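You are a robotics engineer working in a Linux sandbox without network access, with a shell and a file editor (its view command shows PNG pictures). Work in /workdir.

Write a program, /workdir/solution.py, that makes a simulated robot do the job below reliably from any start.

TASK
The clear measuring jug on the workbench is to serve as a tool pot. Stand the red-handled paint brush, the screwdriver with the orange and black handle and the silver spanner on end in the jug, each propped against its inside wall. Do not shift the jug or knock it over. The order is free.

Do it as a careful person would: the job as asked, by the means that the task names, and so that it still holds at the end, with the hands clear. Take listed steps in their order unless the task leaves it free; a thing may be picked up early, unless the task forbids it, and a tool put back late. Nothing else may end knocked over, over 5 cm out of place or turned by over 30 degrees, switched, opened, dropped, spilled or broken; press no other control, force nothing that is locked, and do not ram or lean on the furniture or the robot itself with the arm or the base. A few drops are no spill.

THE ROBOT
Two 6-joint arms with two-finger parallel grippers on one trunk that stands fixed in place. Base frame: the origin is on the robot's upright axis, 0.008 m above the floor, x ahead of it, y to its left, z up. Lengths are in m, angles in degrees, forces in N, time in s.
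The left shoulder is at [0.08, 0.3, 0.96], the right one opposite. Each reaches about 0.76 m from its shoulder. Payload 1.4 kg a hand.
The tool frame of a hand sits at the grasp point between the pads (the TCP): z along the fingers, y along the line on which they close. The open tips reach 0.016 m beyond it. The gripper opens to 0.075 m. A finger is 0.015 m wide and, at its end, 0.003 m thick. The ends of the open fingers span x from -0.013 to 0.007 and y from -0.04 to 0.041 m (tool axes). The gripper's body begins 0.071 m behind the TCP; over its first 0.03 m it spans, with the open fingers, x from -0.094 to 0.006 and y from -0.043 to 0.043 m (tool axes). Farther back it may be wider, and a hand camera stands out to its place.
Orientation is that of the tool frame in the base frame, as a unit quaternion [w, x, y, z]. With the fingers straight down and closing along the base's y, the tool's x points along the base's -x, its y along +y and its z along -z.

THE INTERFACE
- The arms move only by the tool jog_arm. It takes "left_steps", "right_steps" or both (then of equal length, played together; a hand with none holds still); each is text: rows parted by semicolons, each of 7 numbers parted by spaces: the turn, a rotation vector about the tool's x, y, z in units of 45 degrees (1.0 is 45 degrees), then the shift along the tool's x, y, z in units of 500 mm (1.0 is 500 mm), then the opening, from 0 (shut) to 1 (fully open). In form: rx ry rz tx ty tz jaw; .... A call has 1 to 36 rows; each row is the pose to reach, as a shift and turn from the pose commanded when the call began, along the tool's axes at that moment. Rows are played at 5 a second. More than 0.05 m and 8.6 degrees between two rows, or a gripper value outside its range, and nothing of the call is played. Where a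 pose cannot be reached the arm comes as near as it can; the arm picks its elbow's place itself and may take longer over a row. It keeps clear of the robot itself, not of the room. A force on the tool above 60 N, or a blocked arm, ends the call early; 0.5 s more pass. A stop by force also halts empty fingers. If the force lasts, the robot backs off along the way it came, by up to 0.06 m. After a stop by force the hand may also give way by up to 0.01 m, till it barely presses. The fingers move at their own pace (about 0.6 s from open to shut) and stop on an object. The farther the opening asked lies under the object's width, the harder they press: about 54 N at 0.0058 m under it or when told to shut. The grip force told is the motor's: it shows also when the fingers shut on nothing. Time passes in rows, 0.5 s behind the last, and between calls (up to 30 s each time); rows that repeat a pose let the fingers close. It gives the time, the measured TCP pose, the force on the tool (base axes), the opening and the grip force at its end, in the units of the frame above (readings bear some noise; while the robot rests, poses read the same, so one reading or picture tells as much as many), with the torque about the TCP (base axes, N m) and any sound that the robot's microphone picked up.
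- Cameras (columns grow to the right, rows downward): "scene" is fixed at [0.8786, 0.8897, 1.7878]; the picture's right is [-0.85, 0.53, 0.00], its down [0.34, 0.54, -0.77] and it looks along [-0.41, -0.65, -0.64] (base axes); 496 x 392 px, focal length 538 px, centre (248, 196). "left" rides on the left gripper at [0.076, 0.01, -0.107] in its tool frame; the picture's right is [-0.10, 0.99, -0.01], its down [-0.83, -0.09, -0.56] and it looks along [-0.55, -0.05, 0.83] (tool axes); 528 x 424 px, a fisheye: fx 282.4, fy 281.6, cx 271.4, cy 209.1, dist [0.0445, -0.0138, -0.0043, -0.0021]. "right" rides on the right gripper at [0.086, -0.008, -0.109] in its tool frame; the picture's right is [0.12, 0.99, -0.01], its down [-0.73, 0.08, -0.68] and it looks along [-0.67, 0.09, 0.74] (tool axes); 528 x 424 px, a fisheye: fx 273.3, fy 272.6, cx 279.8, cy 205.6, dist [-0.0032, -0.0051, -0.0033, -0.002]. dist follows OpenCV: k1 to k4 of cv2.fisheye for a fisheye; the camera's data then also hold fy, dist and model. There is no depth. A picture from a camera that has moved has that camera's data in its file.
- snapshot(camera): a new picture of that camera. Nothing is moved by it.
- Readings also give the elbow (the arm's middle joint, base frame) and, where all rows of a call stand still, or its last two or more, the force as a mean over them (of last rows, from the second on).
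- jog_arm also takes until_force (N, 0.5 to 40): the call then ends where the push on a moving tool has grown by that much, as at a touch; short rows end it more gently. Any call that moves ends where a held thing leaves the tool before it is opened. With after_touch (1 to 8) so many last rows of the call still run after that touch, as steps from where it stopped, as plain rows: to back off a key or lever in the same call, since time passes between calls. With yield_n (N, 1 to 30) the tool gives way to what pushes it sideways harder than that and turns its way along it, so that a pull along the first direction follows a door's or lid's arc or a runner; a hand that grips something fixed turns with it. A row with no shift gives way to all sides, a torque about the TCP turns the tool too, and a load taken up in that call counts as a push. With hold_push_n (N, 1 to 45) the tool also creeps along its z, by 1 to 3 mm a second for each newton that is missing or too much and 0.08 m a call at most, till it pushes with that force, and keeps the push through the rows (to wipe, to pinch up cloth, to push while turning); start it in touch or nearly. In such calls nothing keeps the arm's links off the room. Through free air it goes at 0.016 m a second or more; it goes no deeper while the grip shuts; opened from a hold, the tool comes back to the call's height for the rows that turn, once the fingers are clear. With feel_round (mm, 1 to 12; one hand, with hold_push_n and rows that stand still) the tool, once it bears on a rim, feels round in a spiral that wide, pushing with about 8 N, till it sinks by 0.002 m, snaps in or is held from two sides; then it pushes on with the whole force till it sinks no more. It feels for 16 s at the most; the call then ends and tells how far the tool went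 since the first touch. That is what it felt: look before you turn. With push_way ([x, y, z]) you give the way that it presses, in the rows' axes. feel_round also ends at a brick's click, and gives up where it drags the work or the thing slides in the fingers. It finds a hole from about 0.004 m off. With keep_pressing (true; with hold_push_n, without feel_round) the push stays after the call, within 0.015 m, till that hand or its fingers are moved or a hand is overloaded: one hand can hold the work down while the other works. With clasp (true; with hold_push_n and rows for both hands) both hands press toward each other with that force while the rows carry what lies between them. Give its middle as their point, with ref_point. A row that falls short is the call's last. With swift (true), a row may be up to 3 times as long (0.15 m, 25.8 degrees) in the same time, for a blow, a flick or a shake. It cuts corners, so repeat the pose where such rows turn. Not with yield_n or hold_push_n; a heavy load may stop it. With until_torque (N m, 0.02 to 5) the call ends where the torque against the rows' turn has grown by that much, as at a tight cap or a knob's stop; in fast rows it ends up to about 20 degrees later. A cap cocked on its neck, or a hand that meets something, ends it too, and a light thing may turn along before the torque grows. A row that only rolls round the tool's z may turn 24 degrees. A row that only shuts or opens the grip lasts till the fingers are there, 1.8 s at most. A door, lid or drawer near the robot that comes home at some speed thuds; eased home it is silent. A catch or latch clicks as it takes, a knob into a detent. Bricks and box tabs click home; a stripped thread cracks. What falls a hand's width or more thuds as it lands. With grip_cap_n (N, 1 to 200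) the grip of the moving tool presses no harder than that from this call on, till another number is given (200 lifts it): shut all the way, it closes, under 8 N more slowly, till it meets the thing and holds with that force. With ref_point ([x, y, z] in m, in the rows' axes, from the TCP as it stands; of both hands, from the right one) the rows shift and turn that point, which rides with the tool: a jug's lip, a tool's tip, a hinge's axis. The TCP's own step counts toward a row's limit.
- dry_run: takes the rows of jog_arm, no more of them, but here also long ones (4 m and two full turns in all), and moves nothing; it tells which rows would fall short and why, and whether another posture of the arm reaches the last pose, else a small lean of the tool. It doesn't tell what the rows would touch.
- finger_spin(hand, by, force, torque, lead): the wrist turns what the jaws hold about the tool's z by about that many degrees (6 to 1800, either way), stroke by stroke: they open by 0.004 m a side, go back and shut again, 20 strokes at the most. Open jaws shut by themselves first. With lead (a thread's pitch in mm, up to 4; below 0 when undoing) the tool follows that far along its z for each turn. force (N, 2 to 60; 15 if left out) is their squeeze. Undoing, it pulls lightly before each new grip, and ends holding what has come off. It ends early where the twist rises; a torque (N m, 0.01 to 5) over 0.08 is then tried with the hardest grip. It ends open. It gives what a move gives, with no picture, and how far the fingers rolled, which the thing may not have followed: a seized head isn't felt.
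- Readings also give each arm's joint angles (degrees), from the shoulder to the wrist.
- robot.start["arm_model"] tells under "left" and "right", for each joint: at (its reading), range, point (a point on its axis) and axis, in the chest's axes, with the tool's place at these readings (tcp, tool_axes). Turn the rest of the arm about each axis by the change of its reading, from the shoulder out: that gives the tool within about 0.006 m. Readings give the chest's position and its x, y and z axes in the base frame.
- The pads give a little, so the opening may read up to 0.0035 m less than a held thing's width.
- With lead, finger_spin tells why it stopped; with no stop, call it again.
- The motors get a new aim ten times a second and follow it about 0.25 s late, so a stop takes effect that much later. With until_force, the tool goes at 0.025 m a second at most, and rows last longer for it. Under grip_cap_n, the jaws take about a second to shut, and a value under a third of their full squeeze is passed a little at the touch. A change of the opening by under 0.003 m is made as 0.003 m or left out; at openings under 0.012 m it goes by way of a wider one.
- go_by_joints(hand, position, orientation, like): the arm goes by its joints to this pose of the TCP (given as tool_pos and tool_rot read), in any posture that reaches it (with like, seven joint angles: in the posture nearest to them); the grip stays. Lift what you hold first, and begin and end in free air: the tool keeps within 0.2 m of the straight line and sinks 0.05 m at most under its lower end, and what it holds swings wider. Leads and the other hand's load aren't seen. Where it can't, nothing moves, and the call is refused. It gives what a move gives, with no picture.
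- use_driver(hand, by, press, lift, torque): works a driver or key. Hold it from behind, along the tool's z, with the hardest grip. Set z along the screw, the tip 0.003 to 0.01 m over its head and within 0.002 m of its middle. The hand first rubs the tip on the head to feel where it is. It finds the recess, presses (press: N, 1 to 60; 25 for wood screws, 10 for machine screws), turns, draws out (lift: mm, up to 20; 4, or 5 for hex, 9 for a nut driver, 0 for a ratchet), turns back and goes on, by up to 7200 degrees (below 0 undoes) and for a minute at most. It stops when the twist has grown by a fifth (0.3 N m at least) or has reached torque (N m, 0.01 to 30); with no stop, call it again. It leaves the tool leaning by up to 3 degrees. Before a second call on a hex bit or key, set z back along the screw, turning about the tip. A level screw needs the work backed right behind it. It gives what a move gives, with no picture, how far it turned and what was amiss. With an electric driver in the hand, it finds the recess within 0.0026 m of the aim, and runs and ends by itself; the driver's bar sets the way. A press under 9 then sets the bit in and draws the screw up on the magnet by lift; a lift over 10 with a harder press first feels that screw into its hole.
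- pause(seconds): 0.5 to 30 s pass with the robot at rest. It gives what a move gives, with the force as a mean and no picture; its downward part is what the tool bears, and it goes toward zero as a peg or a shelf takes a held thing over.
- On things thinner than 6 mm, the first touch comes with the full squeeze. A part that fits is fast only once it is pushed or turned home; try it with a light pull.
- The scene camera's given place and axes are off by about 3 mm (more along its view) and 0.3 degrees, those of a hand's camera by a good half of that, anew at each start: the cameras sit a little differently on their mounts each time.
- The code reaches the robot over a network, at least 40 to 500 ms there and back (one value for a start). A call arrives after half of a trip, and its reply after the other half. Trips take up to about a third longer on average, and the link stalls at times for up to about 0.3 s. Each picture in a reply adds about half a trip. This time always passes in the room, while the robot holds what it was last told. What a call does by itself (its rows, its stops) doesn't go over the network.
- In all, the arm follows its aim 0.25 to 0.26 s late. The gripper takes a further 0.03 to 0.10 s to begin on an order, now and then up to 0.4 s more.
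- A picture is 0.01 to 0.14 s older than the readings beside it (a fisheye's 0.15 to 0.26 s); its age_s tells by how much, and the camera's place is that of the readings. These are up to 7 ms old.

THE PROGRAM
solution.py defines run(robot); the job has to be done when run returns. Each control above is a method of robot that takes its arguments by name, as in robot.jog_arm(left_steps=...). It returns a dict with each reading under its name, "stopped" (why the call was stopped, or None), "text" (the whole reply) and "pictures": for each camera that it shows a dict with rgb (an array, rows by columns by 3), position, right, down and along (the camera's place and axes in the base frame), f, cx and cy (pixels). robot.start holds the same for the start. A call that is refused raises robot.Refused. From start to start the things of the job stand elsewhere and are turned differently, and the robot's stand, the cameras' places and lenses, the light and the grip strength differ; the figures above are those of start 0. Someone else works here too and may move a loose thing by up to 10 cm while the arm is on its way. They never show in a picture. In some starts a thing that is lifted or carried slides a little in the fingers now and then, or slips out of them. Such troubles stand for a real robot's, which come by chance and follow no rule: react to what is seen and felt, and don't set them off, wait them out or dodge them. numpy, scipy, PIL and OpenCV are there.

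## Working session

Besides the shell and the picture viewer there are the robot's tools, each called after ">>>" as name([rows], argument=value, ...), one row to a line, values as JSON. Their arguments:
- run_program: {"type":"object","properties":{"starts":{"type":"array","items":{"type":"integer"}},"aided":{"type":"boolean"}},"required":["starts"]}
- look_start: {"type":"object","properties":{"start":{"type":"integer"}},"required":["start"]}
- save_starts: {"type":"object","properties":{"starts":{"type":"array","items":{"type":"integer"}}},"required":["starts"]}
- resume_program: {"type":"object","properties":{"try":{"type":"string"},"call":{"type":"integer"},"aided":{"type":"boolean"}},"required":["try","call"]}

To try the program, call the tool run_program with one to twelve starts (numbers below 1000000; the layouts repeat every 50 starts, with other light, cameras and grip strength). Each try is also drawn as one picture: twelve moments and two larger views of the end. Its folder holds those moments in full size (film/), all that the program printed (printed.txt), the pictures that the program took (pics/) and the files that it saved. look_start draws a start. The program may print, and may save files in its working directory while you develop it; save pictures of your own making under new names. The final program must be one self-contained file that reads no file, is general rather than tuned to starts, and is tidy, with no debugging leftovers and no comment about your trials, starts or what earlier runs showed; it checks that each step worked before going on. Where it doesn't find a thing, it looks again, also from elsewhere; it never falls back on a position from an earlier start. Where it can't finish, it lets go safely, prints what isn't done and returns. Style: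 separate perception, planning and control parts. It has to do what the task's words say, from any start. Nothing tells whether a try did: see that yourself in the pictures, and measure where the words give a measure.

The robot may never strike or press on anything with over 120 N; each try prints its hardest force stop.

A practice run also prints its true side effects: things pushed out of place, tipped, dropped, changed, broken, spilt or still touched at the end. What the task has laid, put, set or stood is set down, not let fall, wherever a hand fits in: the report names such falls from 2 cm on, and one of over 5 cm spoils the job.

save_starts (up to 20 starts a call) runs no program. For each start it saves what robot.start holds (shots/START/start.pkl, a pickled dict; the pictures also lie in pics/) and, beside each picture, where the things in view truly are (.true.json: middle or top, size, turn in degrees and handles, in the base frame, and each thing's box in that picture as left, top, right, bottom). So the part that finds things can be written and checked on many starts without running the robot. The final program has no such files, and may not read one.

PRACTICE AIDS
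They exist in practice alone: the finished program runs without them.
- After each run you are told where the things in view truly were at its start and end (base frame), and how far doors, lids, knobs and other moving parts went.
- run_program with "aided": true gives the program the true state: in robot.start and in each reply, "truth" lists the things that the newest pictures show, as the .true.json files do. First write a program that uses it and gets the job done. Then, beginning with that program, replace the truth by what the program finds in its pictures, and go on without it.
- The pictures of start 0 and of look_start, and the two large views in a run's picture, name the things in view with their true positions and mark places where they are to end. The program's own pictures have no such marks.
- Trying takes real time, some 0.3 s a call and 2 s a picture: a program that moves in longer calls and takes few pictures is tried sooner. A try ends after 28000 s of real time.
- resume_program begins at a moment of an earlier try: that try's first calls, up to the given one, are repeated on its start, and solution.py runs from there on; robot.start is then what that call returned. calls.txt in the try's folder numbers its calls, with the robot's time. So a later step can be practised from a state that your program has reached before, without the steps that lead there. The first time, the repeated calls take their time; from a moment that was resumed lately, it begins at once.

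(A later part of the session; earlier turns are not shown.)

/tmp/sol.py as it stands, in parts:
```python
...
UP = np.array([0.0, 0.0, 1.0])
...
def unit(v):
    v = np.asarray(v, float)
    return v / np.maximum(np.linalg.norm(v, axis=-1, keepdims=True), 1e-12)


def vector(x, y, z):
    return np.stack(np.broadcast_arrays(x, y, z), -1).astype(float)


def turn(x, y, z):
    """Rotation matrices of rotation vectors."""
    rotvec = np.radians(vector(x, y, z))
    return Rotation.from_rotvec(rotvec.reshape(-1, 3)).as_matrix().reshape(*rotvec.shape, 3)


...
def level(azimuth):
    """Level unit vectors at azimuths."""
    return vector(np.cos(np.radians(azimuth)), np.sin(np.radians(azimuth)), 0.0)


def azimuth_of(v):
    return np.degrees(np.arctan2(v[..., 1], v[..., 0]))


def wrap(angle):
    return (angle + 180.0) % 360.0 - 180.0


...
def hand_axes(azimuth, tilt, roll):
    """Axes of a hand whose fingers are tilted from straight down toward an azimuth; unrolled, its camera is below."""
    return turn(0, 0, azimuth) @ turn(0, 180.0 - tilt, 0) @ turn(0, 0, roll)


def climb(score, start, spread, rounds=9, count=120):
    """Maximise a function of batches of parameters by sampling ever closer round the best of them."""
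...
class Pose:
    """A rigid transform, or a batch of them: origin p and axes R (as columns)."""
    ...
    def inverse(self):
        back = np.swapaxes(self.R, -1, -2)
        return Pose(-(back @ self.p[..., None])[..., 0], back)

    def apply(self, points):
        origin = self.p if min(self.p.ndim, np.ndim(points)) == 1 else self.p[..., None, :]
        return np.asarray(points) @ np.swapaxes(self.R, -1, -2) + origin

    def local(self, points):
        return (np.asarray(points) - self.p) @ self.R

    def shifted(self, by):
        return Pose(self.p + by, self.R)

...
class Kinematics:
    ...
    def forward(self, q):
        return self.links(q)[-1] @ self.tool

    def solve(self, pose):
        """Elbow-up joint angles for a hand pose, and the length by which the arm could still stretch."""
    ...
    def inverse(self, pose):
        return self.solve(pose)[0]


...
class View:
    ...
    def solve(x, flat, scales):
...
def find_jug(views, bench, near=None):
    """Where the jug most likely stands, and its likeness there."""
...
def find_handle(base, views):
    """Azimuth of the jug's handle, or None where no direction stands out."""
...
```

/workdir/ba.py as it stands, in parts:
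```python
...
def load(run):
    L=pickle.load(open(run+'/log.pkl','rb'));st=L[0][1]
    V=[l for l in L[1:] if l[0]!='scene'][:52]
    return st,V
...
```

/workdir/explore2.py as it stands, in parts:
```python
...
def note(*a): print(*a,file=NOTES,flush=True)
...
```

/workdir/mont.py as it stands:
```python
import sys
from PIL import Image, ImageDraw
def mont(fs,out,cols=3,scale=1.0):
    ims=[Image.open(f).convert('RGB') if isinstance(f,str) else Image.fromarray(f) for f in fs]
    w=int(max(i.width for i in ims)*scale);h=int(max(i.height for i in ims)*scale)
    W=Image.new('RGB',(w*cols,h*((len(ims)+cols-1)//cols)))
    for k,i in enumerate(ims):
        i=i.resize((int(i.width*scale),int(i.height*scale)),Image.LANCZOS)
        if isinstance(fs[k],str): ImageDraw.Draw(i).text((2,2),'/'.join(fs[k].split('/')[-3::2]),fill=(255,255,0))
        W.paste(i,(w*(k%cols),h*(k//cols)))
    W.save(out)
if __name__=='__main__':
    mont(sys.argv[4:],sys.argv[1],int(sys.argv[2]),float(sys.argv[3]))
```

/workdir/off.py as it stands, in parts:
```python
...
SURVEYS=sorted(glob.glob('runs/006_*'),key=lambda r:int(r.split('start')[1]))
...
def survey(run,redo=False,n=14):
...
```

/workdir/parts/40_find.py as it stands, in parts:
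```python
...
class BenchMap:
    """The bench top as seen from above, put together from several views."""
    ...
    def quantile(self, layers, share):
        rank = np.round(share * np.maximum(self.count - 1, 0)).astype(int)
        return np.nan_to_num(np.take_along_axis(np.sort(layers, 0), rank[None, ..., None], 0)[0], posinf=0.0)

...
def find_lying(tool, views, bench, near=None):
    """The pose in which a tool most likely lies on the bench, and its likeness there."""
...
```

View /workdir/pics/c.png

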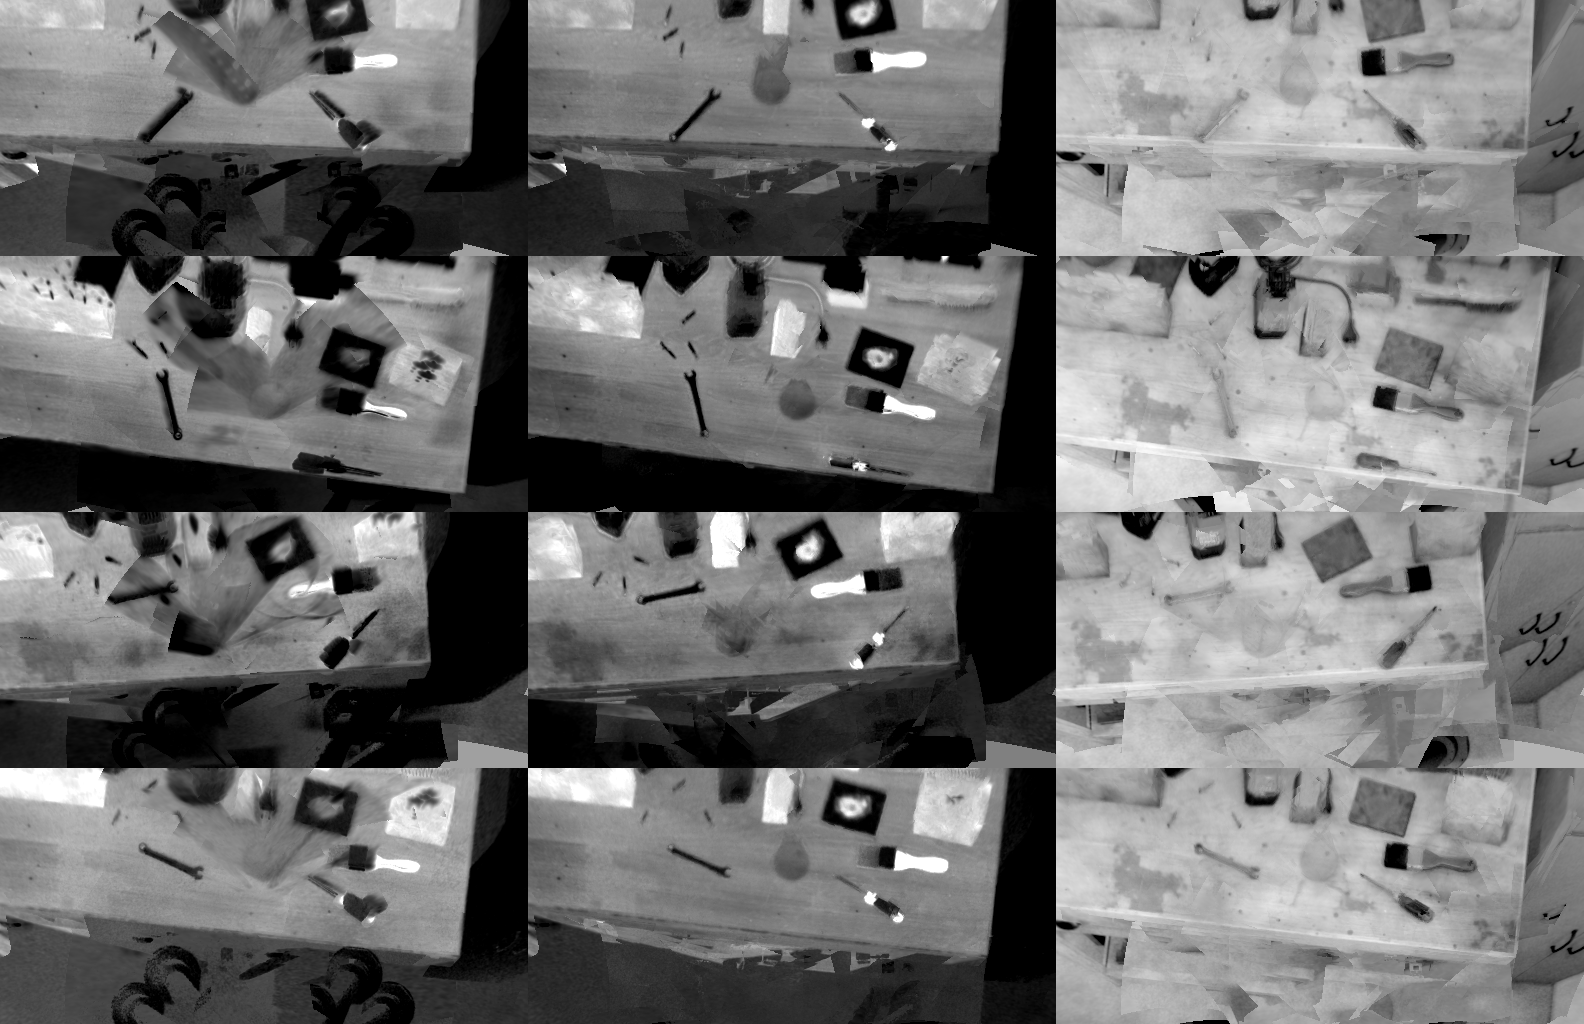

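```bash
cd /workdir && cat > parts/20_models.py <<'EOF'


# =============================================================================
# Shapes of the hand, the tools and the jug
# =============================================================================

FULL_OPENING = 0.075
FINGER_SECTIONS = np.array([  # hand z, back edge in hand x, thickness
    [0.016, -0.006, 0.003], [0.0, -0.020, 0.004], [-0.020, -0.040, 0.009],
    [-0.040, -0.066, 0.019], [-0.052, -0.094, 0.024], [-0.072, -0.094, 0.024]])
FINGER_FRONT, FINGER_TIP = 0.007, 0.016
RED, ORANGE, DARK, STEEL = range(4)


def hand_balls(opening, mount):
    """Balls (x, y, z, radius) that fill the fingers, the gripper's body and the camera."""
    balls = []
    for z in (0.013, 0.005, -0.005, -0.016, -0.028, -0.042, -0.058):
        back, thick = (np.interp(-z, -FINGER_SECTIONS[:, 0], FINGER_SECTIONS[:, k]) for k in (1, 2))
        radius = max(thick / 2, 0.003)
        for x in np.linspace(FINGER_FRONT - radius, back + radius, 2 + int(-back / 0.022)):
            balls += [(x, side * (opening + thick) / 2, z, radius) for side in (-1, 1)]
    balls += [(x, y, -0.081, 0.013) for x in np.linspace(-0.083, -0.005, 4) for y in (-0.033, 0.0, 0.033)]
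    balls += [(-0.044, 0.0, z, 0.032) for z in (-0.11, -0.14, -0.17)]
    balls += [(-0.078, 0.0, -0.1, 0.022), (0.01, 0.0, -0.124, 0.008), (0.04, 0.0, -0.124, 0.008)]
    return np.array(balls + [(*mount.apply([0.0, 0.0, -0.012]), 0.02)])


class Tool:
    """A tool's shape. Its x runs from the head (held) to the foot, y across its width, z through its thickness."""

    def __init__(self, name, profile, bands, hold, waist, balance, squint, sector):
        self.name = name
        self.profile = 0.001 * np.array(profile, float).T  # place along the tool, half width, half thickness
        self.hold, self.waist = hold, waist  # where it is held to be stood up, and to be shifted on the bench
        self.balance = balance  # its centre of mass
        self.squint = squint  # how far the fingers may lean across it in a grasp
        self.sector = sector  # the side of the jug that is kept for it
        self.head, self.foot = self.profile[0, [0, -1]]
        self.height = self.profile[2].max()
        self.flat = self.profile[1].max() > 2.0 * self.height
        self.stations = np.arange(self.head - 0.0075, self.foot + 0.009, 0.003)
        self.width, self.thickness = self.section(self.stations)
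        self.solid = (self.stations > self.head) & (self.stations < self.foot)
        starts, hues = np.transpose(bands)
        self.hues = hues[np.maximum(np.searchsorted(0.001 * starts, self.stations) - 1, 0)]
        places = np.linspace(self.head + self.profile[2, 0], self.foot - self.profile[2, -1], 22)
        self.balls = np.unique([(s, side * (w - h), 0.0, h) for s, w, h in zip(places, *self.section(places))
                                for side in ((-1, 0, 1) if self.flat else (0,))], axis=0)

    def section(self, station):
        """Half width and half thickness at places along the tool."""
        return np.interp(station, *self.profile[[0, 1]]), np.interp(station, *self.profile[[0, 2]])

    def distance(self, pose, points):
        s, y, z = np.moveaxis(pose.local(points), -1, 0)
        width, thick = self.section(s)
        beside = np.sqrt(np.maximum(np.abs(y) - width + thick, 0.0) ** 2 + z * z) - thick
        beyond = np.maximum(np.maximum(s - self.foot, self.head - s), 0.0)
        return np.where(beyond > 0.0, np.sqrt(np.maximum(beside, 0.0) ** 2 + beyond ** 2), beside)

    def lying(self, x, y, yaw, bench):
        return Pose(vector(x, y, bench + self.height), turn(0, 0, yaw))

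    def standing(self, foot, rise, facing):
        """The pose with its foot at a point, its head in a direction from there, and its top face to an azimuth."""
        rise = unit(rise)
        across = unit(np.cross(rise, level(facing)))
        return Pose(foot + self.foot * rise, np.stack(np.broadcast_arrays(-rise, across, np.cross(across, rise)), -1))


SCREWDRIVER = Tool(
    "screwdriver",
    [(-103, 8, 8), (-98, 13.5, 13.5), (-88, 16, 15), (-62, 16.5, 15.5), (-45, 15.5, 15), (-23, 13, 13), (-2, 13, 13),
     (3, 9, 9), (4, 2.7, 2.7), (102, 2.5, 2.5)],
    [(-103, ORANGE), (-87, DARK), (-23, ORANGE), (4, STEEL), (90, DARK)],
    hold=-0.074, waist=-0.055, balance=-0.045, squint=20.0, sector=0.0)
BRUSH = Tool(
    "paint brush",
    [(-110, 4, 3), (-104, 10, 6), (-92, 13.5, 8), (-78, 14.5, 8.5), (-50, 12, 8), (-28, 10, 7.5), (-18, 12, 7.5),
     (0, 20, 7.5), (16, 24.5, 7.5), (56, 25, 7.5), (110, 26, 6)],
    [(-110, RED), (19, STEEL), (56, DARK)],
    hold=-0.078, waist=-0.034, balance=0.010, squint=10.0, sector=-120.0)
SPANNER = Tool(
    "spanner",
    [(-87, 4, 4), (-84, 8, 4.5), (-77, 10.8, 4.5), (-70, 9, 4.5), (-65, 6.3, 2.5), (50, 8, 2.5), (60, 10, 3),
     (72, 14.5, 3), (80, 13.5, 3), (87, 9, 3)],
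    [(-87, STEEL)],
    hold=-0.0765, waist=0.0, balance=0.003, squint=6.0, sector=120.0)
TOOLS = (SCREWDRIVER, BRUSH, SPANNER)


class Jug:
    """A tapering pot with a handle and, opposite, a spout; base is the middle of its underside."""

    HEIGHT, FLOOR, WALL = 0.145, 0.007, 0.004
    HANDLE = np.array([(0.064, 0.135), (0.074, 0.135), (0.084, 0.133), (0.093, 0.127)]
                      + [(0.096, z) for z in np.arange(0.116, 0.03, -0.01)])  # radius and height along it

    def __init__(self, base, handle=None):
        self.base = np.array(base, float)
        self.floor, self.mouth = self.base + self.FLOOR * UP, self.base + self.HEIGHT * UP
        self.handle = handle  # azimuth of the handle; None stands for anywhere

    @staticmethod
    def radius(height):
        """Outer radius at a height above the base."""
        return 0.048 + 0.07 * height

    def distance(self, points):
        """Distance from the wall, the handle and the spout."""
        x, y, z = np.moveaxis(Pose(self.base, turn(0, 0, self.handle or 0.0)).local(points), -1, 0)
        r = np.sqrt(x * x + y * y)
        low = np.minimum(z, self.HEIGHT - self.WALL / 2)
        wall = np.sqrt((r - self.radius(low) + self.WALL / 2) ** 2 + (z - low) ** 2) - self.WALL / 2
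        if self.handle is None:
            x, y = r, 0.0
        handle = np.sqrt((x - np.clip(x, 0.068, 0.092)) ** 2 + y * y + np.maximum(z - 0.129, 0.0) ** 2) - 0.011
        spout = np.sqrt((x + 0.064) ** 2 + y * y + (z - 0.137) ** 2) - 0.009
        return np.minimum(wall, np.minimum(handle, spout))
EOF
cat >> parts/40_find.py <<'EOF'


class Bench:
    """The bench top's height, its outline and the clutter on it."""

    CLUTTER_HEIGHT = 0.045

    def __init__(self, views, height, known):
        """known gives the distance of points from the things that do not count as clutter."""
        chart = BenchMap(views, height)
        self.height, self.low = height, chart.low
        wood = (chart.quantile(chart.layers[..., 1:].sum(-1, keepdims=True), 0.0)[..., 0] > -0.09) & (chart.count > 1)
        patches, count = ndimage.label(ndimage.binary_opening(wood, np.ones((9, 9))))
        sizes = np.bincount(patches.ravel(), minlength=2)
        wide = (patches > 0) & (sizes[patches] > 0.25 * sizes[1:].max())
        top = np.zeros(wood.shape, np.uint8)
        cv2.fillConvexPoly(top, cv2.convexHull(np.argwhere(wide)[:, ::-1].astype(np.int32)), 1)
        self._inside = chart.CELL * (ndimage.distance_transform_edt(top) - ndimage.distance_transform_edt(1 - top))
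        odd = np.abs(ndimage.gaussian_filter(chart.colour[..., 1:].sum(-1), 1.0) + 0.01) > 0.125
        clutter = odd & (self._inside > 0.03) & (known(chart.points) > 0.0)
        self._room = chart.CELL * (ndimage.distance_transform_edt(~clutter) - ndimage.distance_transform_edt(clutter))

    def _look_up(self, table, points):
        cells = np.clip((points[..., :2] - self.low) / BenchMap.CELL + 0.5, 0, np.array(table.shape) - 1).astype(int)
        return table[cells[..., 0], cells[..., 1]]

    def inside(self, points):
        """How far points lie within the top's outline."""
        return self._look_up(self._inside, points)

    def room(self, points):
        """Distance from the clutter."""
        above = np.maximum(points[..., 2] - self.height - self.CLUTTER_HEIGHT, 0.0)
        beside = self._look_up(self._room, points)
        return np.where(above > 0.0, np.sqrt(np.maximum(beside, 0.0) ** 2 + above ** 2), beside)
EOF
cat > parts/60_plan.py <<'EOF'


# =============================================================================
# Planning
# =============================================================================

Load = namedtuple("Load", "tool seat")  # a held tool and its pose in the hand
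Take = namedtuple("Take", "grip opening")  # grip: the hand's pose in the tool's frame
Shift = namedtuple("Shift", "grip opening goal")  # lay the tool down elsewhere
Rake = namedtuple("Rake", "grip opening pull")  # draw the tool nearer with the open fingers


def lack(values, wanted):
    """Zero where there is enough of a margin, one where none is left, and more beyond."""
    return np.maximum(1.0 - values / wanted, 0.0) ** 2


def grip_pose(tool, station, tilt, squint, flip=0.0):
    """A hand round a lying tool, its lowest fingertip on the bench, in the tool's frame."""
    R = turn(squint, 0, 0) @ turn(0, 0, flip) @ turn(0, -tilt, 0) @ turn(180.0, 0, 0)
    tips = FINGER_FRONT * np.abs(R[..., 2, 0]) + (tool.section(station)[0] + 0.003) * np.abs(R[..., 2, 1])
    bite = (tips - tool.height) / R[..., 2, 2]
    return Pose(vector(station, 0.0, 0.0), R) @ Pose(vector(0.001, 0.0, bite - FINGER_TIP))


class Scene:
    """What is known of the room."""

    def __init__(self, bench, jug, tools):
        self.bench, self.jug = bench, jug
        self.tools = tools  # poses of the tools that lie or stand somewhere known
        self.stood = set()

    def distance(self, points, without=None):
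        return np.min([self.jug.distance(points)]
                      + [tool.distance(pose, points) for tool, pose in self.tools.items() if tool is not without], 0)


class Planner:
    """Plans the motions of one arm in a scene. All searches minimise sums of lacking margins."""

    HOVER = 0.06
    WORKABLE = 0.75  # the highest cost at which a plan is still taken

    def __init__(self, calibration, scene):
        self.calibration, self.kinematics, self.scene = calibration, calibration.kinematics, scene
        self.pivot = self.kinematics.points[0]
        self.side = np.sign(self.pivot[1])

    def joint_slack(self, q):
        q = q - self.calibration.values[:6]
        return np.minimum(q - self.kinematics.low, self.kinematics.high - q).min(-1)

    def strain(self, hand):
        q, spare = self.kinematics.solve(hand)
        return lack(self.joint_slack(q), 8.0) + lack(spare - 0.004, 0.012)

    def body(self, q, opening):
        """Centres and radii of balls that fill the hand, the wrist and the forearm."""
        k = self.kinematics
        links, balls = k.links(q), hand_balls(opening, self.calibration.mount)
        forearm = k.points[3] + np.array([[0.0], [0.2], [0.4]]) * (k.points[2] - k.points[3])
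        centres = [(links[5] @ k.tool).apply(balls[:, :3]), links[3].apply([k.wrist + [0.065, 0.0, 0.0]]),
                   links[2].apply(forearm)]
        return np.concatenate(centres, -2), np.r_[balls[:, 3], 0.04, 0.045, 0.04, 0.04]

    def hand_cost(self, hand, opening, without, wanted=0.02):
        """Cost of a hand pose down on the bench."""
        centres, radii = self.body(self.kinematics.inverse(hand), opening)
        bench = self.scene.bench
        return (self.strain(hand) + lack(np.min(self.scene.distance(centres, without) - radii, -1), wanted)
                + lack(np.min((centres[..., 2] - radii)[..., radii > 0.01], -1) - bench.height, 0.025)
                + 0.3 * np.minimum(lack(np.min(bench.room(centres) - radii, -1), 0.015), 1.5))

    def bed_cost(self, tool, pose):
        """Cost of leaving a tool lying in a pose."""
        centres, radii, bench = pose.apply(tool.balls[:, :3]), tool.balls[:, 3], self.scene.bench
        return (lack(np.min(self.scene.distance(centres, tool) - radii, -1), 0.03)
                + 0.5 * lack(np.min(bench.room(centres) - radii, -1), 0.025)
                + lack(bench.inside(pose.apply([tool.balance, 0.0, 0.0])) - 0.03, 0.05)
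                + 0.3 * lack(bench.inside(centres).min(-1), 0.04))

    def take_cost(self, tool, pose, tilt, squint):
        grip = grip_pose(tool, tool.hold, tilt, squint)
        return (self.hand_cost(pose @ grip, self.opening_for(tool, tool.hold), tool)
                + 0.3 * ((tilt - 12.0) / 14.0) ** 4 + 0.3 * (squint / tool.squint) ** 4
                + 0.02 * ((tilt - 12.0) / 14.0) ** 2 + 0.02 * (squint / tool.squint) ** 2)

    @staticmethod
    def opening_for(tool, station):
        return 2.0 * tool.section(station)[0] + 0.028

    def plan_take(self, tool):
        """A grasp near the head from which the tool can be stood up."""
        pose = self.scene.tools[tool]
        x, value = climb(lambda x: -self.take_cost(tool, pose, *x.T), [12.0, 0.0], [10.0, tool.squint], 6, 60)
        return -value, Take(grip_pose(tool, tool.hold, *x), self.opening_for(tool, tool.hold))

    def plan_shift(self, tool):
        """A grasp at the waist, and a place to lay the tool where it can then be taken by its head."""
        pose, opening = self.scene.tools[tool], self.opening_for(tool, tool.waist)
        yaw, outward = azimuth_of(pose.R[:, 0]), azimuth_of(pose.p - self.pivot)

        def unpack(x, flip):
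            return (grip_pose(tool, tool.waist, x[..., 0], x[..., 1], flip),
                    tool.lying(x[..., 2], x[..., 3], x[..., 4], self.scene.bench.height))

        def cost(x, flip):
            grip, goal = unpack(x, flip)
            return (self.hand_cost(pose @ grip, opening, tool) + self.hand_cost(goal @ grip, opening, tool)
                    + self.bed_cost(tool, goal) + 1.5 * self.take_cost(tool, goal, x[:, 5], x[:, 6])
                    + 0.2 * (x[:, 0] / 45.0) ** 4 + 0.1 * (x[:, 1] / tool.squint) ** 4
                    + 2.0 * np.sum((goal.p - pose.p) ** 2, 1))

        plans = []
        for flip in (0.0, 180.0):
            if abs(wrap(yaw + flip - outward)) > 50.0:
                for side in (-1.0, 1.0):
                    start = [15.0, 0.0, *(self.pivot + 0.47 * level(outward))[:2], outward + 85.0 * side, 12.0, 0.0]
                    x, value = climb(lambda x: -cost(x, flip), start, [15, 5, 0.04, 0.05, 20, 6, 4], 12, 120)
                    grip, goal = unpack(x, flip)
                    plans.append((-value, Shift(grip, opening, goal)))
        return min(plans, key=lambda plan: plan[0])

    def plan_rake(self, tool):
        """A place behind the tool for the open fingers, and the pull that brings it toward the arm."""
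        pose, opening = self.scene.tools[tool], 0.07
        away = 90.0 * np.sign(pose.R[:, 1] @ (pose.p - self.pivot))
        inward = -pose.R @ level(away)
        needed = np.clip(np.linalg.norm((pose.p - self.pivot)[:2]) - 0.47, 0.04, 0.2)

        def grip(x):
            station, behind, tilt = x[..., 0], x[..., 1], x[..., 2]
            tip = vector(station, np.sign(away) * behind, FINGER_FRONT * np.abs(np.sin(np.radians(tilt))) - tool.height)
            return Pose(tip, hand_axes(away, tilt, 0.0)) @ Pose([0.0, 0.0, -FINGER_TIP])

        def cost(x):
            hand, pull = pose @ grip(x), x[:, 3:] * inward
            return (self.hand_cost(hand, opening, None, 0.008) + lack(x[:, 1], 0.015)
                    + np.max([self.hand_cost(hand.shifted(share * pull), opening, tool)
                              + self.bed_cost(tool, pose.shifted(share * pull)) for share in (0.4, 0.7, 1.0)], 0)
                    + 0.2 * ((x[:, 0] - tool.balance) / 0.02) ** 2 + 10.0 * x[:, 1] ** 2
                    + 0.5 * (x[:, 3] / needed - 1.0) ** 2 + lack(x[:, 3] - 0.02, 0.02))

        x, value = climb(lambda x: -cost(x), [tool.balance, 0.04, 35.0, needed], [0.01, 0.01, 10.0, 0.03], 8, 80)
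        return -value, Rake(grip(x), opening, (x[3] + 0.008) * inward)

    def plan_stand(self, load):
        """Tool poses from above the jug's mouth down to its floor and over to its wall."""
        tool, jug, grip = load.tool, self.scene.jug, load.seat.inverse()
        width, thick = tool.section(tool.foot - Jug.HEIGHT)
        held = 2.0 * tool.section(tool.hold)[0]
        shares = np.linspace(0.0, 1.0, 8)[:, None]

        def path(x):
            foot, gate = jug.floor + vector(*x[:, 0:2].T, 0.0), jug.mouth + vector(*x[:, 2:4].T, 0.0)
            slant, sector, facing = unit(vector(*x[:, 4:6].T, 1.0)), x[:, 6:7], x[:, 7:8]
            rise = unit((1.0 - shares) * slant[:, None] + shares * unit(gate - foot)[:, None])
            depth = shares * np.linalg.norm(gate - foot, axis=1)[:, None, None] - (1.0 - shares) * 0.03
            bulk = thick + (width - thick) * np.abs(np.sin(np.radians(facing - sector)))
            rest = jug.mouth + (Jug.radius(Jug.HEIGHT) - Jug.WALL - 0.006 - bulk) * level(sector[:, 0])
            return tool.standing(np.hstack([gate[:, None] - depth * rise, foot[:, None]]),
                                 np.hstack([rise, (rest - foot)[:, None]]), facing)

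        def terms(x):
            poses = path(x)
            hands = poses @ grip
            room = np.min(self.scene.distance(poses.apply(tool.balls[:, :3]), tool) - tool.balls[:, 3], -1)
            gaps = []
            for hand, opening in ((hands[:, 4:], held), (self.withdrawal(hands[:, -1:]), held + 0.02)):
                centres, radii = self.body(self.kinematics.inverse(hand), opening)
                gaps.append(np.min(self.scene.distance(centres, tool) - radii, (1, 2)))
            rise = -poses.R[:, -1, :, 0]
            lean, skew = (np.degrees(np.arcsin(np.sum(rise * level(x[:, 6] + a), 1))) for a in (0.0, 90.0))
            return [self.strain(hands).max(1), lack(room[:, :3].min(1), 0.022), lack(room[:, :-1].min(1), 0.014),
                    lack(room[:, -1], 0.005), lack(np.min(gaps, 0), 0.016), lack(lean - 5.0, 9.0),
                    0.1 * (skew / 5.0) ** 2, 0.1 * (wrap(x[:, 6] - tool.sector) / 30.0) ** 2,
                    0.1 * tool.flat * (np.sin(np.radians(x[:, 7] - x[:, 6])) / 0.4) ** 2,
                    0.3 * np.sum(x[:, 4:6] ** 2, 1)]

        home = azimuth_of(self.pivot - jug.base)
        starts = [[*0.015 * level(sector)[:2], *0.015 * level(sector)[:2], *0.2 * level(home)[:2], sector, home]
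                  for sector in tool.sector + np.arange(-90.0, 91.0, 45.0)]
        x, value = climb(lambda x: -sum(terms(x)), starts, [0.01, 0.01, 0.01, 0.01, 0.15, 0.15, 20, 15], 14, 100)
        note("stand", tool.name, x.round(3), np.ravel(terms(x[None])).round(2))
        return float(np.max(terms(x[None])[:6])), path(x[None])[0]

    @staticmethod
    def withdrawal(hand):
        """Hand poses that draw the open fingers back from a standing tool."""
        back = np.array([0.0, 0.02, 0.04, 0.07])[:, None]
        return (hand @ Pose(-back * UP)).shifted(0.3 * back * UP)

    def plan_view(self, target, wide, azimuth, elevation, distance):
        """A hand pose whose camera looks at a target from about that side, its picture's width along wide."""
        mount = self.calibration.mount
        free_middle = (np.degrees(np.arctan2(mount.R[0, 2], mount.R[2, 2])) + 10.0) / 2

        def hand(x):
            a, e, d, roll = np.moveaxis(x, -1, 0)
            sight = -unit(level(a) + np.tan(np.radians(e))[..., None] * UP)
            narrow = unit(np.cross(wide, sight))
            R = np.stack([narrow, np.cross(sight, narrow), sight], -1) @ turn(0, 0, roll) @ turn(0, -free_middle, 0)
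            return Pose(target - d[..., None] * sight, R) @ Pose(-mount.p)

        def cost(x):
            return (3.0 * self.hand_cost(hand(x), 0.0, None, 0.07) + np.sin(np.radians(x[:, 3])) ** 2
                    + 0.1 * np.sum(((x[:, :3] - [azimuth, elevation, distance]) / [20.0, 10.0, 0.04]) ** 2, 1))

        starts = [[azimuth, elevation, distance, roll] for roll in (0.0, 180.0)]
        return hand(climb(lambda x: -cost(x), starts, [20.0, 10.0, 0.03, 30.0], 7, 80)[0])

    def plan_watch(self):
        """A pose at the arm's own side from which its camera sees the jug and the room above it."""
        return self.plan_view(self.scene.jug.mouth + 0.01 * UP, UP, 118.0 * self.side, 25.0, 0.34)

    def plan_route(self, start, goal, opening, load, other):
        """Hand poses along a clear way through the air; other holds the balls of the other arm."""
        shares = np.linspace(0.0, 1.0, 25)[1:, None]
        q0, q1 = self.kinematics.inverse(start), self.kinematics.inverse(goal)
        bench, (others, other_radii) = self.scene.bench, (part[other[1] >= 0.02] for part in other)
        others, other_radii = np.vstack([others, other[0][:1]]), np.r_[other_radii + 0.02, 0.04]
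        farthest = max(np.linalg.norm((pose.p - self.pivot)[:2]) for pose in (start, goal))

        def joints(x):
            return (q0 + shares * (q1 - q0) + np.sin(np.pi * shares) * x[..., None, :6]
                    + np.sin(2 * np.pi * shares) * x[..., None, 6:])

        def terms(x):
            q = joints(x)[:, :-1]
            hands, (centres, radii), astray = self.kinematics.forward(q), self.body(q, opening), 0.0
            if load:
                carried = (hands @ load.seat).apply(load.tool.balls[::2, :3])
                centres, radii = np.concatenate([centres, carried], -2), np.r_[radii, load.tool.balls[::2, 3]]
                astray = 0.1 * lack(bench.inside(carried.mean(-2)), 0.07)
            apart = np.linalg.norm(centres[..., ::4, None, :] - others, axis=-1) - other_radii
            room = np.min([np.min(self.scene.distance(centres) - radii, -1), apart.min((-1, -2)),
                           np.min(centres[..., 2] - radii, -1) - bench.height - 0.01,
                           np.min(bench.room(centres) - radii, -1) + 0.01, 0.008 * self.joint_slack(q)], 0)
            beyond = np.linalg.norm((hands.p - self.pivot)[..., :2], axis=-1) - farthest
            return room.min(1), np.mean(lack(room, 0.05) + astray + lack(0.04 - beyond, 0.04), 1)

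        def cost(x):
            least, crowding = terms(x)
            return 3.0 * lack(least, 0.025) + crowding + 0.1 * np.sum((x / 30.0) ** 2, 1)

        x = np.zeros(12)
        if cost(x[None])[0] > 0.03:
            x = climb(lambda x: -cost(x), x, np.repeat([12.0, 5.0], 6), 12, 50)[0]
        note("route", x.round(), terms(x[None]))
        return float(terms(x[None])[0][0]), self.kinematics.forward(joints(x))
EOF
cat > t_plan.py <<'EOF'
from off import *
def scene_of(s):
    f=s.run+'/scene.pkl'
    if not os.path.exists(f):
        b=find_jug(s.V,s.z)[0];pickle.dump((b,find_handle(b,s.V),[find_lying(t,s.V,s.z)[0] for t in TOOLS]),open(f,'wb'))
    b,h,P=pickle.load(open(f,'rb'));tools=dict(zip(TOOLS,P))
    known=lambda p:np.min([t.distance(q,p+t.height*UP)-.012-t.height for t,q in tools.items()]+[np.linalg.norm(p-b,axis=-1)-.08],0)
    return Scene(Bench(s.V,s.z,known),Jug(b,h),tools)
if __name__=='__main__':
  ims=[]
  for r in SURVEYS:
    s=survey(r);sc=scene_of(s);print(r);B=sc.bench
    im=np.dstack([(B._room<0)*200,(B._inside>0)*70,(B._inside>0)*70]).astype(np.uint8)
    def draw(pts,col):
        for p in pts: cv2.circle(im,tuple(((p[:2]-B.low)/.0025).round().astype(int)[::-1].tolist()),1,col,-1)
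    draw(sc.jug.base+.058*level(np.arange(0,360,10.)),(255,255,255))
    for tool in TOOLS:
        pl=Planner(s.C['left' if tool is SPANNER else 'right'],sc);t0=time.time();out=[]
        draw(sc.tools[tool].apply(tool.balls[:,:3]),(255,255,0))
        for k in range(4):
            for f in (pl.plan_take,pl.plan_shift,pl.plan_rake):
                c,p=f(tool);out.append('%s %.2f'%(type(p).__name__,c))
                if c<pl.WORKABLE: break
            else: out.append('FAIL');break
            if isinstance(p,Take): break
            sc.tools[tool]=p.goal if isinstance(p,Shift) else sc.tools[tool].shifted(p.pull*(1-.008/np.linalg.norm(p.pull)))
            draw(sc.tools[tool].apply(tool.balls[:,:3]),(0,255,0) if isinstance(p,Shift) else (80,120,255))
        print('  ',tool.name,out,'%.1fs'%(time.time()-t0));t0=time.time()
        sol.note=lambda *a:print('      ',*a[2:],end=' ')
        c,path=pl.plan_stand(Load(tool,(p.grip if isinstance(p,Take) else grip_pose(tool,tool.hold,12,0)).inverse()));print('%.1fs'%(time.time()-t0));sol.note=lambda *a:None
        sc.tools[tool]=path[-1]
    ims.append(im[::-1,::-1].copy())
  mont(ims,'pics/c.png',3,1)
EOF
python t_plan.py
```

```text
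runs/006_start3
   screwdriver ['Take 9.72', 'Shift 0.00', 'Take 0.00'] 0.2s
       [   0.001    0.004    0.005    0.013   -0.154   -0.026  -25.29  -147.033] [0.   0.   0.   0.   0.   0.   0.01 0.07 0.   0.01] 0.2s
   paint brush ['Take 18.12', 'Shift 7.24', 'Rake 2.28', 'FAIL'] 0.5s
       [  -0.011   -0.01    -0.018   -0.015   -0.141   -0.018 -133.732 -140.507] [0.   0.05 0.05 0.   0.   0.16 0.   0.02 0.01 0.01] 0.2s
   spanner ['Take 4.88', 'Shift 0.01', 'Take 0.00'] 0.2s
       [  0.001   0.022  -0.009   0.024  -0.049   0.068 117.122 120.332] [0.   0.   0.08 0.   0.04 0.12 0.08 0.   0.   0.  ] 0.2s
runs/006_start4
   screwdriver ['Take 0.00'] 0.0s
       [  -0.005    0.       0.005    0.008   -0.001    0.001    0.053 -142.232] [0. 0. 0. 0. 0. 0. 0. 0. 0. 0.] 0.2s
   paint brush ['Take 0.00'] 0.0s
       [  -0.006   -0.017   -0.013   -0.017   -0.023   -0.002 -127.827 -127.65 ] [0.   0.03 0.17 0.   0.   0.21 0.02 0.01 0.   0.  ] 0.2s
   spanner ['Take 0.00'] 0.0s
       [ -0.005   0.017  -0.014   0.019  -0.089   0.062 107.72  107.383] [0.   0.   0.04 0.   0.01 0.08 0.   0.02 0.   0.  ] 0.2s
runs/006_start7
   screwdriver ['Take 0.00'] 0.0s
       [  -0.005   -0.       0.008    0.015   -0.001    0.      -0.113 -141.919] [0. 0. 0. 0. 0. 0. 0. 0. 0. 0.] 0.2s
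   paint brush ['Take 0.15'] 0.0s
       [  -0.004   -0.017   -0.012   -0.017    0.042   -0.047 -125.896 -124.294] [0.   0.03 0.17 0.   0.   0.19 0.03 0.   0.   0.  ] 0.2s
   spanner ['Take 0.00'] 0.0s
       [ -0.007   0.017  -0.01    0.024   0.029   0.031 110.577 110.284] [0.   0.   0.03 0.   0.01 0.09 0.   0.01 0.   0.  ] 0.2s
runs/006_start9
   screwdriver ['Take 0.01'] 0.0s
       [  -0.005   -0.       0.009    0.013   -0.002    0.002    0.026 -150.856] [0. 0. 0. 0. 0. 0. 0. 0. 0. 0.] 0.2s
   paint brush ['Take 0.00'] 0.0s
       [  -0.005   -0.017   -0.013   -0.016   -0.173    0.052 -125.567 -127.936] [0.   0.02 0.17 0.   0.   0.23 0.02 0.   0.   0.01] 0.2s
   spanner ['Take 16.75', 'Shift 0.00', 'Take 0.00'] 0.2s
       [ -0.006   0.017  -0.011   0.024  -0.007   0.083 109.432 109.079] [0.   0.   0.02 0.   0.01 0.1  0.   0.01 0.   0.  ] 0.2s
runs/006_start13
   screwdriver ['Take 0.00'] 0.0s
       [  -0.004   -0.       0.005    0.012    0.001   -0.001   -0.055 -142.343] [0. 0. 0. 0. 0. 0. 0. 0. 0. 0.] 0.1s
   paint brush ['Take 0.39'] 0.0s
       [  -0.002   -0.017   -0.012   -0.019   -0.006   -0.062 -122.069 -121.462] [0.   0.04 0.18 0.   0.   0.17 0.03 0.   0.   0.  ] 0.2s
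   spanner ['Take 0.00'] 0.0s
       [ -0.006   0.017  -0.017   0.015  -0.107   0.007 111.658 110.668] [0.   0.   0.03 0.   0.01 0.09 0.   0.01 0.   0.  ] 0.2s
runs/006_start18
   screwdriver ['Take 0.00'] 0.0s
       [  -0.005    0.       0.006    0.008    0.001   -0.      -0.041 -139.646] [0. 0. 0. 0. 0. 0. 0. 0. 0. 0.] 0.1s
   paint brush ['Take 0.00'] 0.0s
       [  -0.004   -0.017   -0.012   -0.017    0.06     0.021 -124.936 -125.119] [0.   0.03 0.17 0.   0.   0.19 0.03 0.   0.   0.  ] 0.2s
   spanner ['Take 9.95', 'Shift 0.00', 'Take 0.00'] 0.2s
       [ -0.006   0.017  -0.011   0.021  -0.02    0.025 109.121 108.91 ] [0.   0.   0.03 0.   0.01 0.09 0.   0.01 0.   0.  ] 0.2s
runs/006_start21
   screwdriver ['Take 0.00'] 0.0s
       [  -0.001    0.001   -0.013   -0.014   -0.057   -0.059   -8.202 -125.597] [0.   0.   0.   0.   0.   0.   0.   0.01 0.   0.  ] 0.1s
   paint brush ['Take 16.27', 'Shift 4.63', 'Rake 1.10', 'FAIL'] 0.4s
       [  -0.007   -0.015   -0.014   -0.016   -0.046   -0.041 -129.932 -131.009] [0.   0.03 0.12 0.   0.   0.2  0.01 0.01 0.   0.  ] 0.2s
   spanner ['Take 8.20', 'Shift 3.72', 'Rake 0.12', 'Take 0.01'] 0.5s
       [ -0.003   0.018  -0.006   0.025  -0.021   0.035 111.585 112.147] [0.   0.   0.03 0.   0.03 0.09 0.01 0.01 0.   0.  ] 0.2s
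runs/006_start23
   screwdriver ['Take 8.64', 'Shift 0.00', 'Take 0.00'] 0.2s
       [  -0.005   -0.      -0.002    0.008   -0.001    0.       0.141 -155.528] [0. 0. 0. 0. 0. 0. 0. 0. 0. 0.] 0.2s
   paint brush ['Take 1.36', 'Shift 0.00', 'Take 0.00'] 0.4s
       [  -0.005   -0.017   -0.013   -0.018   -0.216   -0.134 -127.792 -127.418] [0.   0.04 0.18 0.   0.   0.2  0.03 0.01 0.   0.02] 0.2s
   spanner ['Take 8.77', 'Shift 0.00', 'Take 0.00'] 0.2s
       [ -0.004   0.018  -0.017   0.014  -0.13    0.017 109.431 109.247] [0.   0.   0.04 0.   0.02 0.09 0.   0.01 0.   0.01] 0.2s
runs/006_start26
   screwdriver ['Take 0.00'] 0.0s
       [  -0.007   -0.       0.011    0.007   -0.008   -0.012   -0.172 -135.952] [0. 0. 0. 0. 0. 0. 0. 0. 0. 0.] 0.1s
   paint brush ['Take 0.06'] 0.0s
       [  -0.005   -0.017   -0.012   -0.019   -0.207   -0.076 -122.497 -122.598] [0.   0.04 0.16 0.   0.   0.24 0.01 0.   0.   0.01] 0.2s
   spanner ['Take 0.00'] 0.0s
       [ -0.008   0.017  -0.012   0.019  -0.102  -0.024 112.037 108.922] [0.   0.   0.03 0.   0.01 0.11 0.   0.01 0.   0.  ] 0.2s
runs/006_start27
   screwdriver ['Take 0.97', 'Shift 0.00', 'Take 0.00'] 0.2s
       [  -0.005    0.       0.003    0.007   -0.043   -0.019   -0.54  -151.318] [0. 0. 0. 0. 0. 0. 0. 0. 0. 0.] 0.1s
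   paint brush ['Take 0.67'] 0.0s
       [  -0.005   -0.017   -0.014   -0.016   -0.04    -0.086 -129.195 -129.735] [0.   0.02 0.18 0.   0.   0.19 0.03 0.01 0.   0.  ] 0.2s
   spanner ['Take 17.80', 'Shift 0.41', 'Take 0.00'] 0.4s
       [ -0.004   0.018  -0.013   0.019  -0.26    0.003 108.062 107.531] [0.   0.   0.04 0.   0.02 0.09 0.   0.02 0.   0.02] 0.2s
runs/006_start32
   screwdriver ['Take 0.00'] 0.0s
       [  -0.004    0.      -0.001   -0.005    0.002    0.003    0.069 -123.494] [0. 0. 0. 0. 0. 0. 0. 0. 0. 0.] 0.1s
   paint brush ['Take 0.29'] 0.0s
       [  -0.003   -0.017   -0.013   -0.017   -0.123   -0.082 -126.524 -126.759] [0.   0.02 0.19 0.   0.   0.17 0.03 0.   0.   0.01] 0.2s
   spanner ['Take 0.16'] 0.0s
       [ -0.004   0.017  -0.01    0.021   0.011  -0.04  108.001 106.409] [0.   0.   0.02 0.   0.02 0.09 0.   0.02 0.   0.  ] 0.2s
runs/006_start36
   screwdriver ['Take 0.00'] 0.0s
       [  -0.006   -0.      -0.004    0.01     0.001   -0.003    0.069 -181.084] [0. 0. 0. 0. 0. 0. 0. 0. 0. 0.] 0.1s
   paint brush ['Take 6.05', 'Shift 0.03', 'Take 0.00'] 0.3s
       [  -0.006   -0.017   -0.013   -0.016   -0.09    -0.039 -129.914 -129.859] [0.   0.02 0.17 0.   0.   0.22 0.03 0.01 0.   0.  ] 0.2s
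   spanner ['Take 0.00'] 0.0s
       [ -0.006   0.017  -0.009   0.026  -0.083   0.075 106.852 105.998] [0.   0.   0.04 0.   0.01 0.08 0.   0.02 0.   0.  ] 0.2s
```

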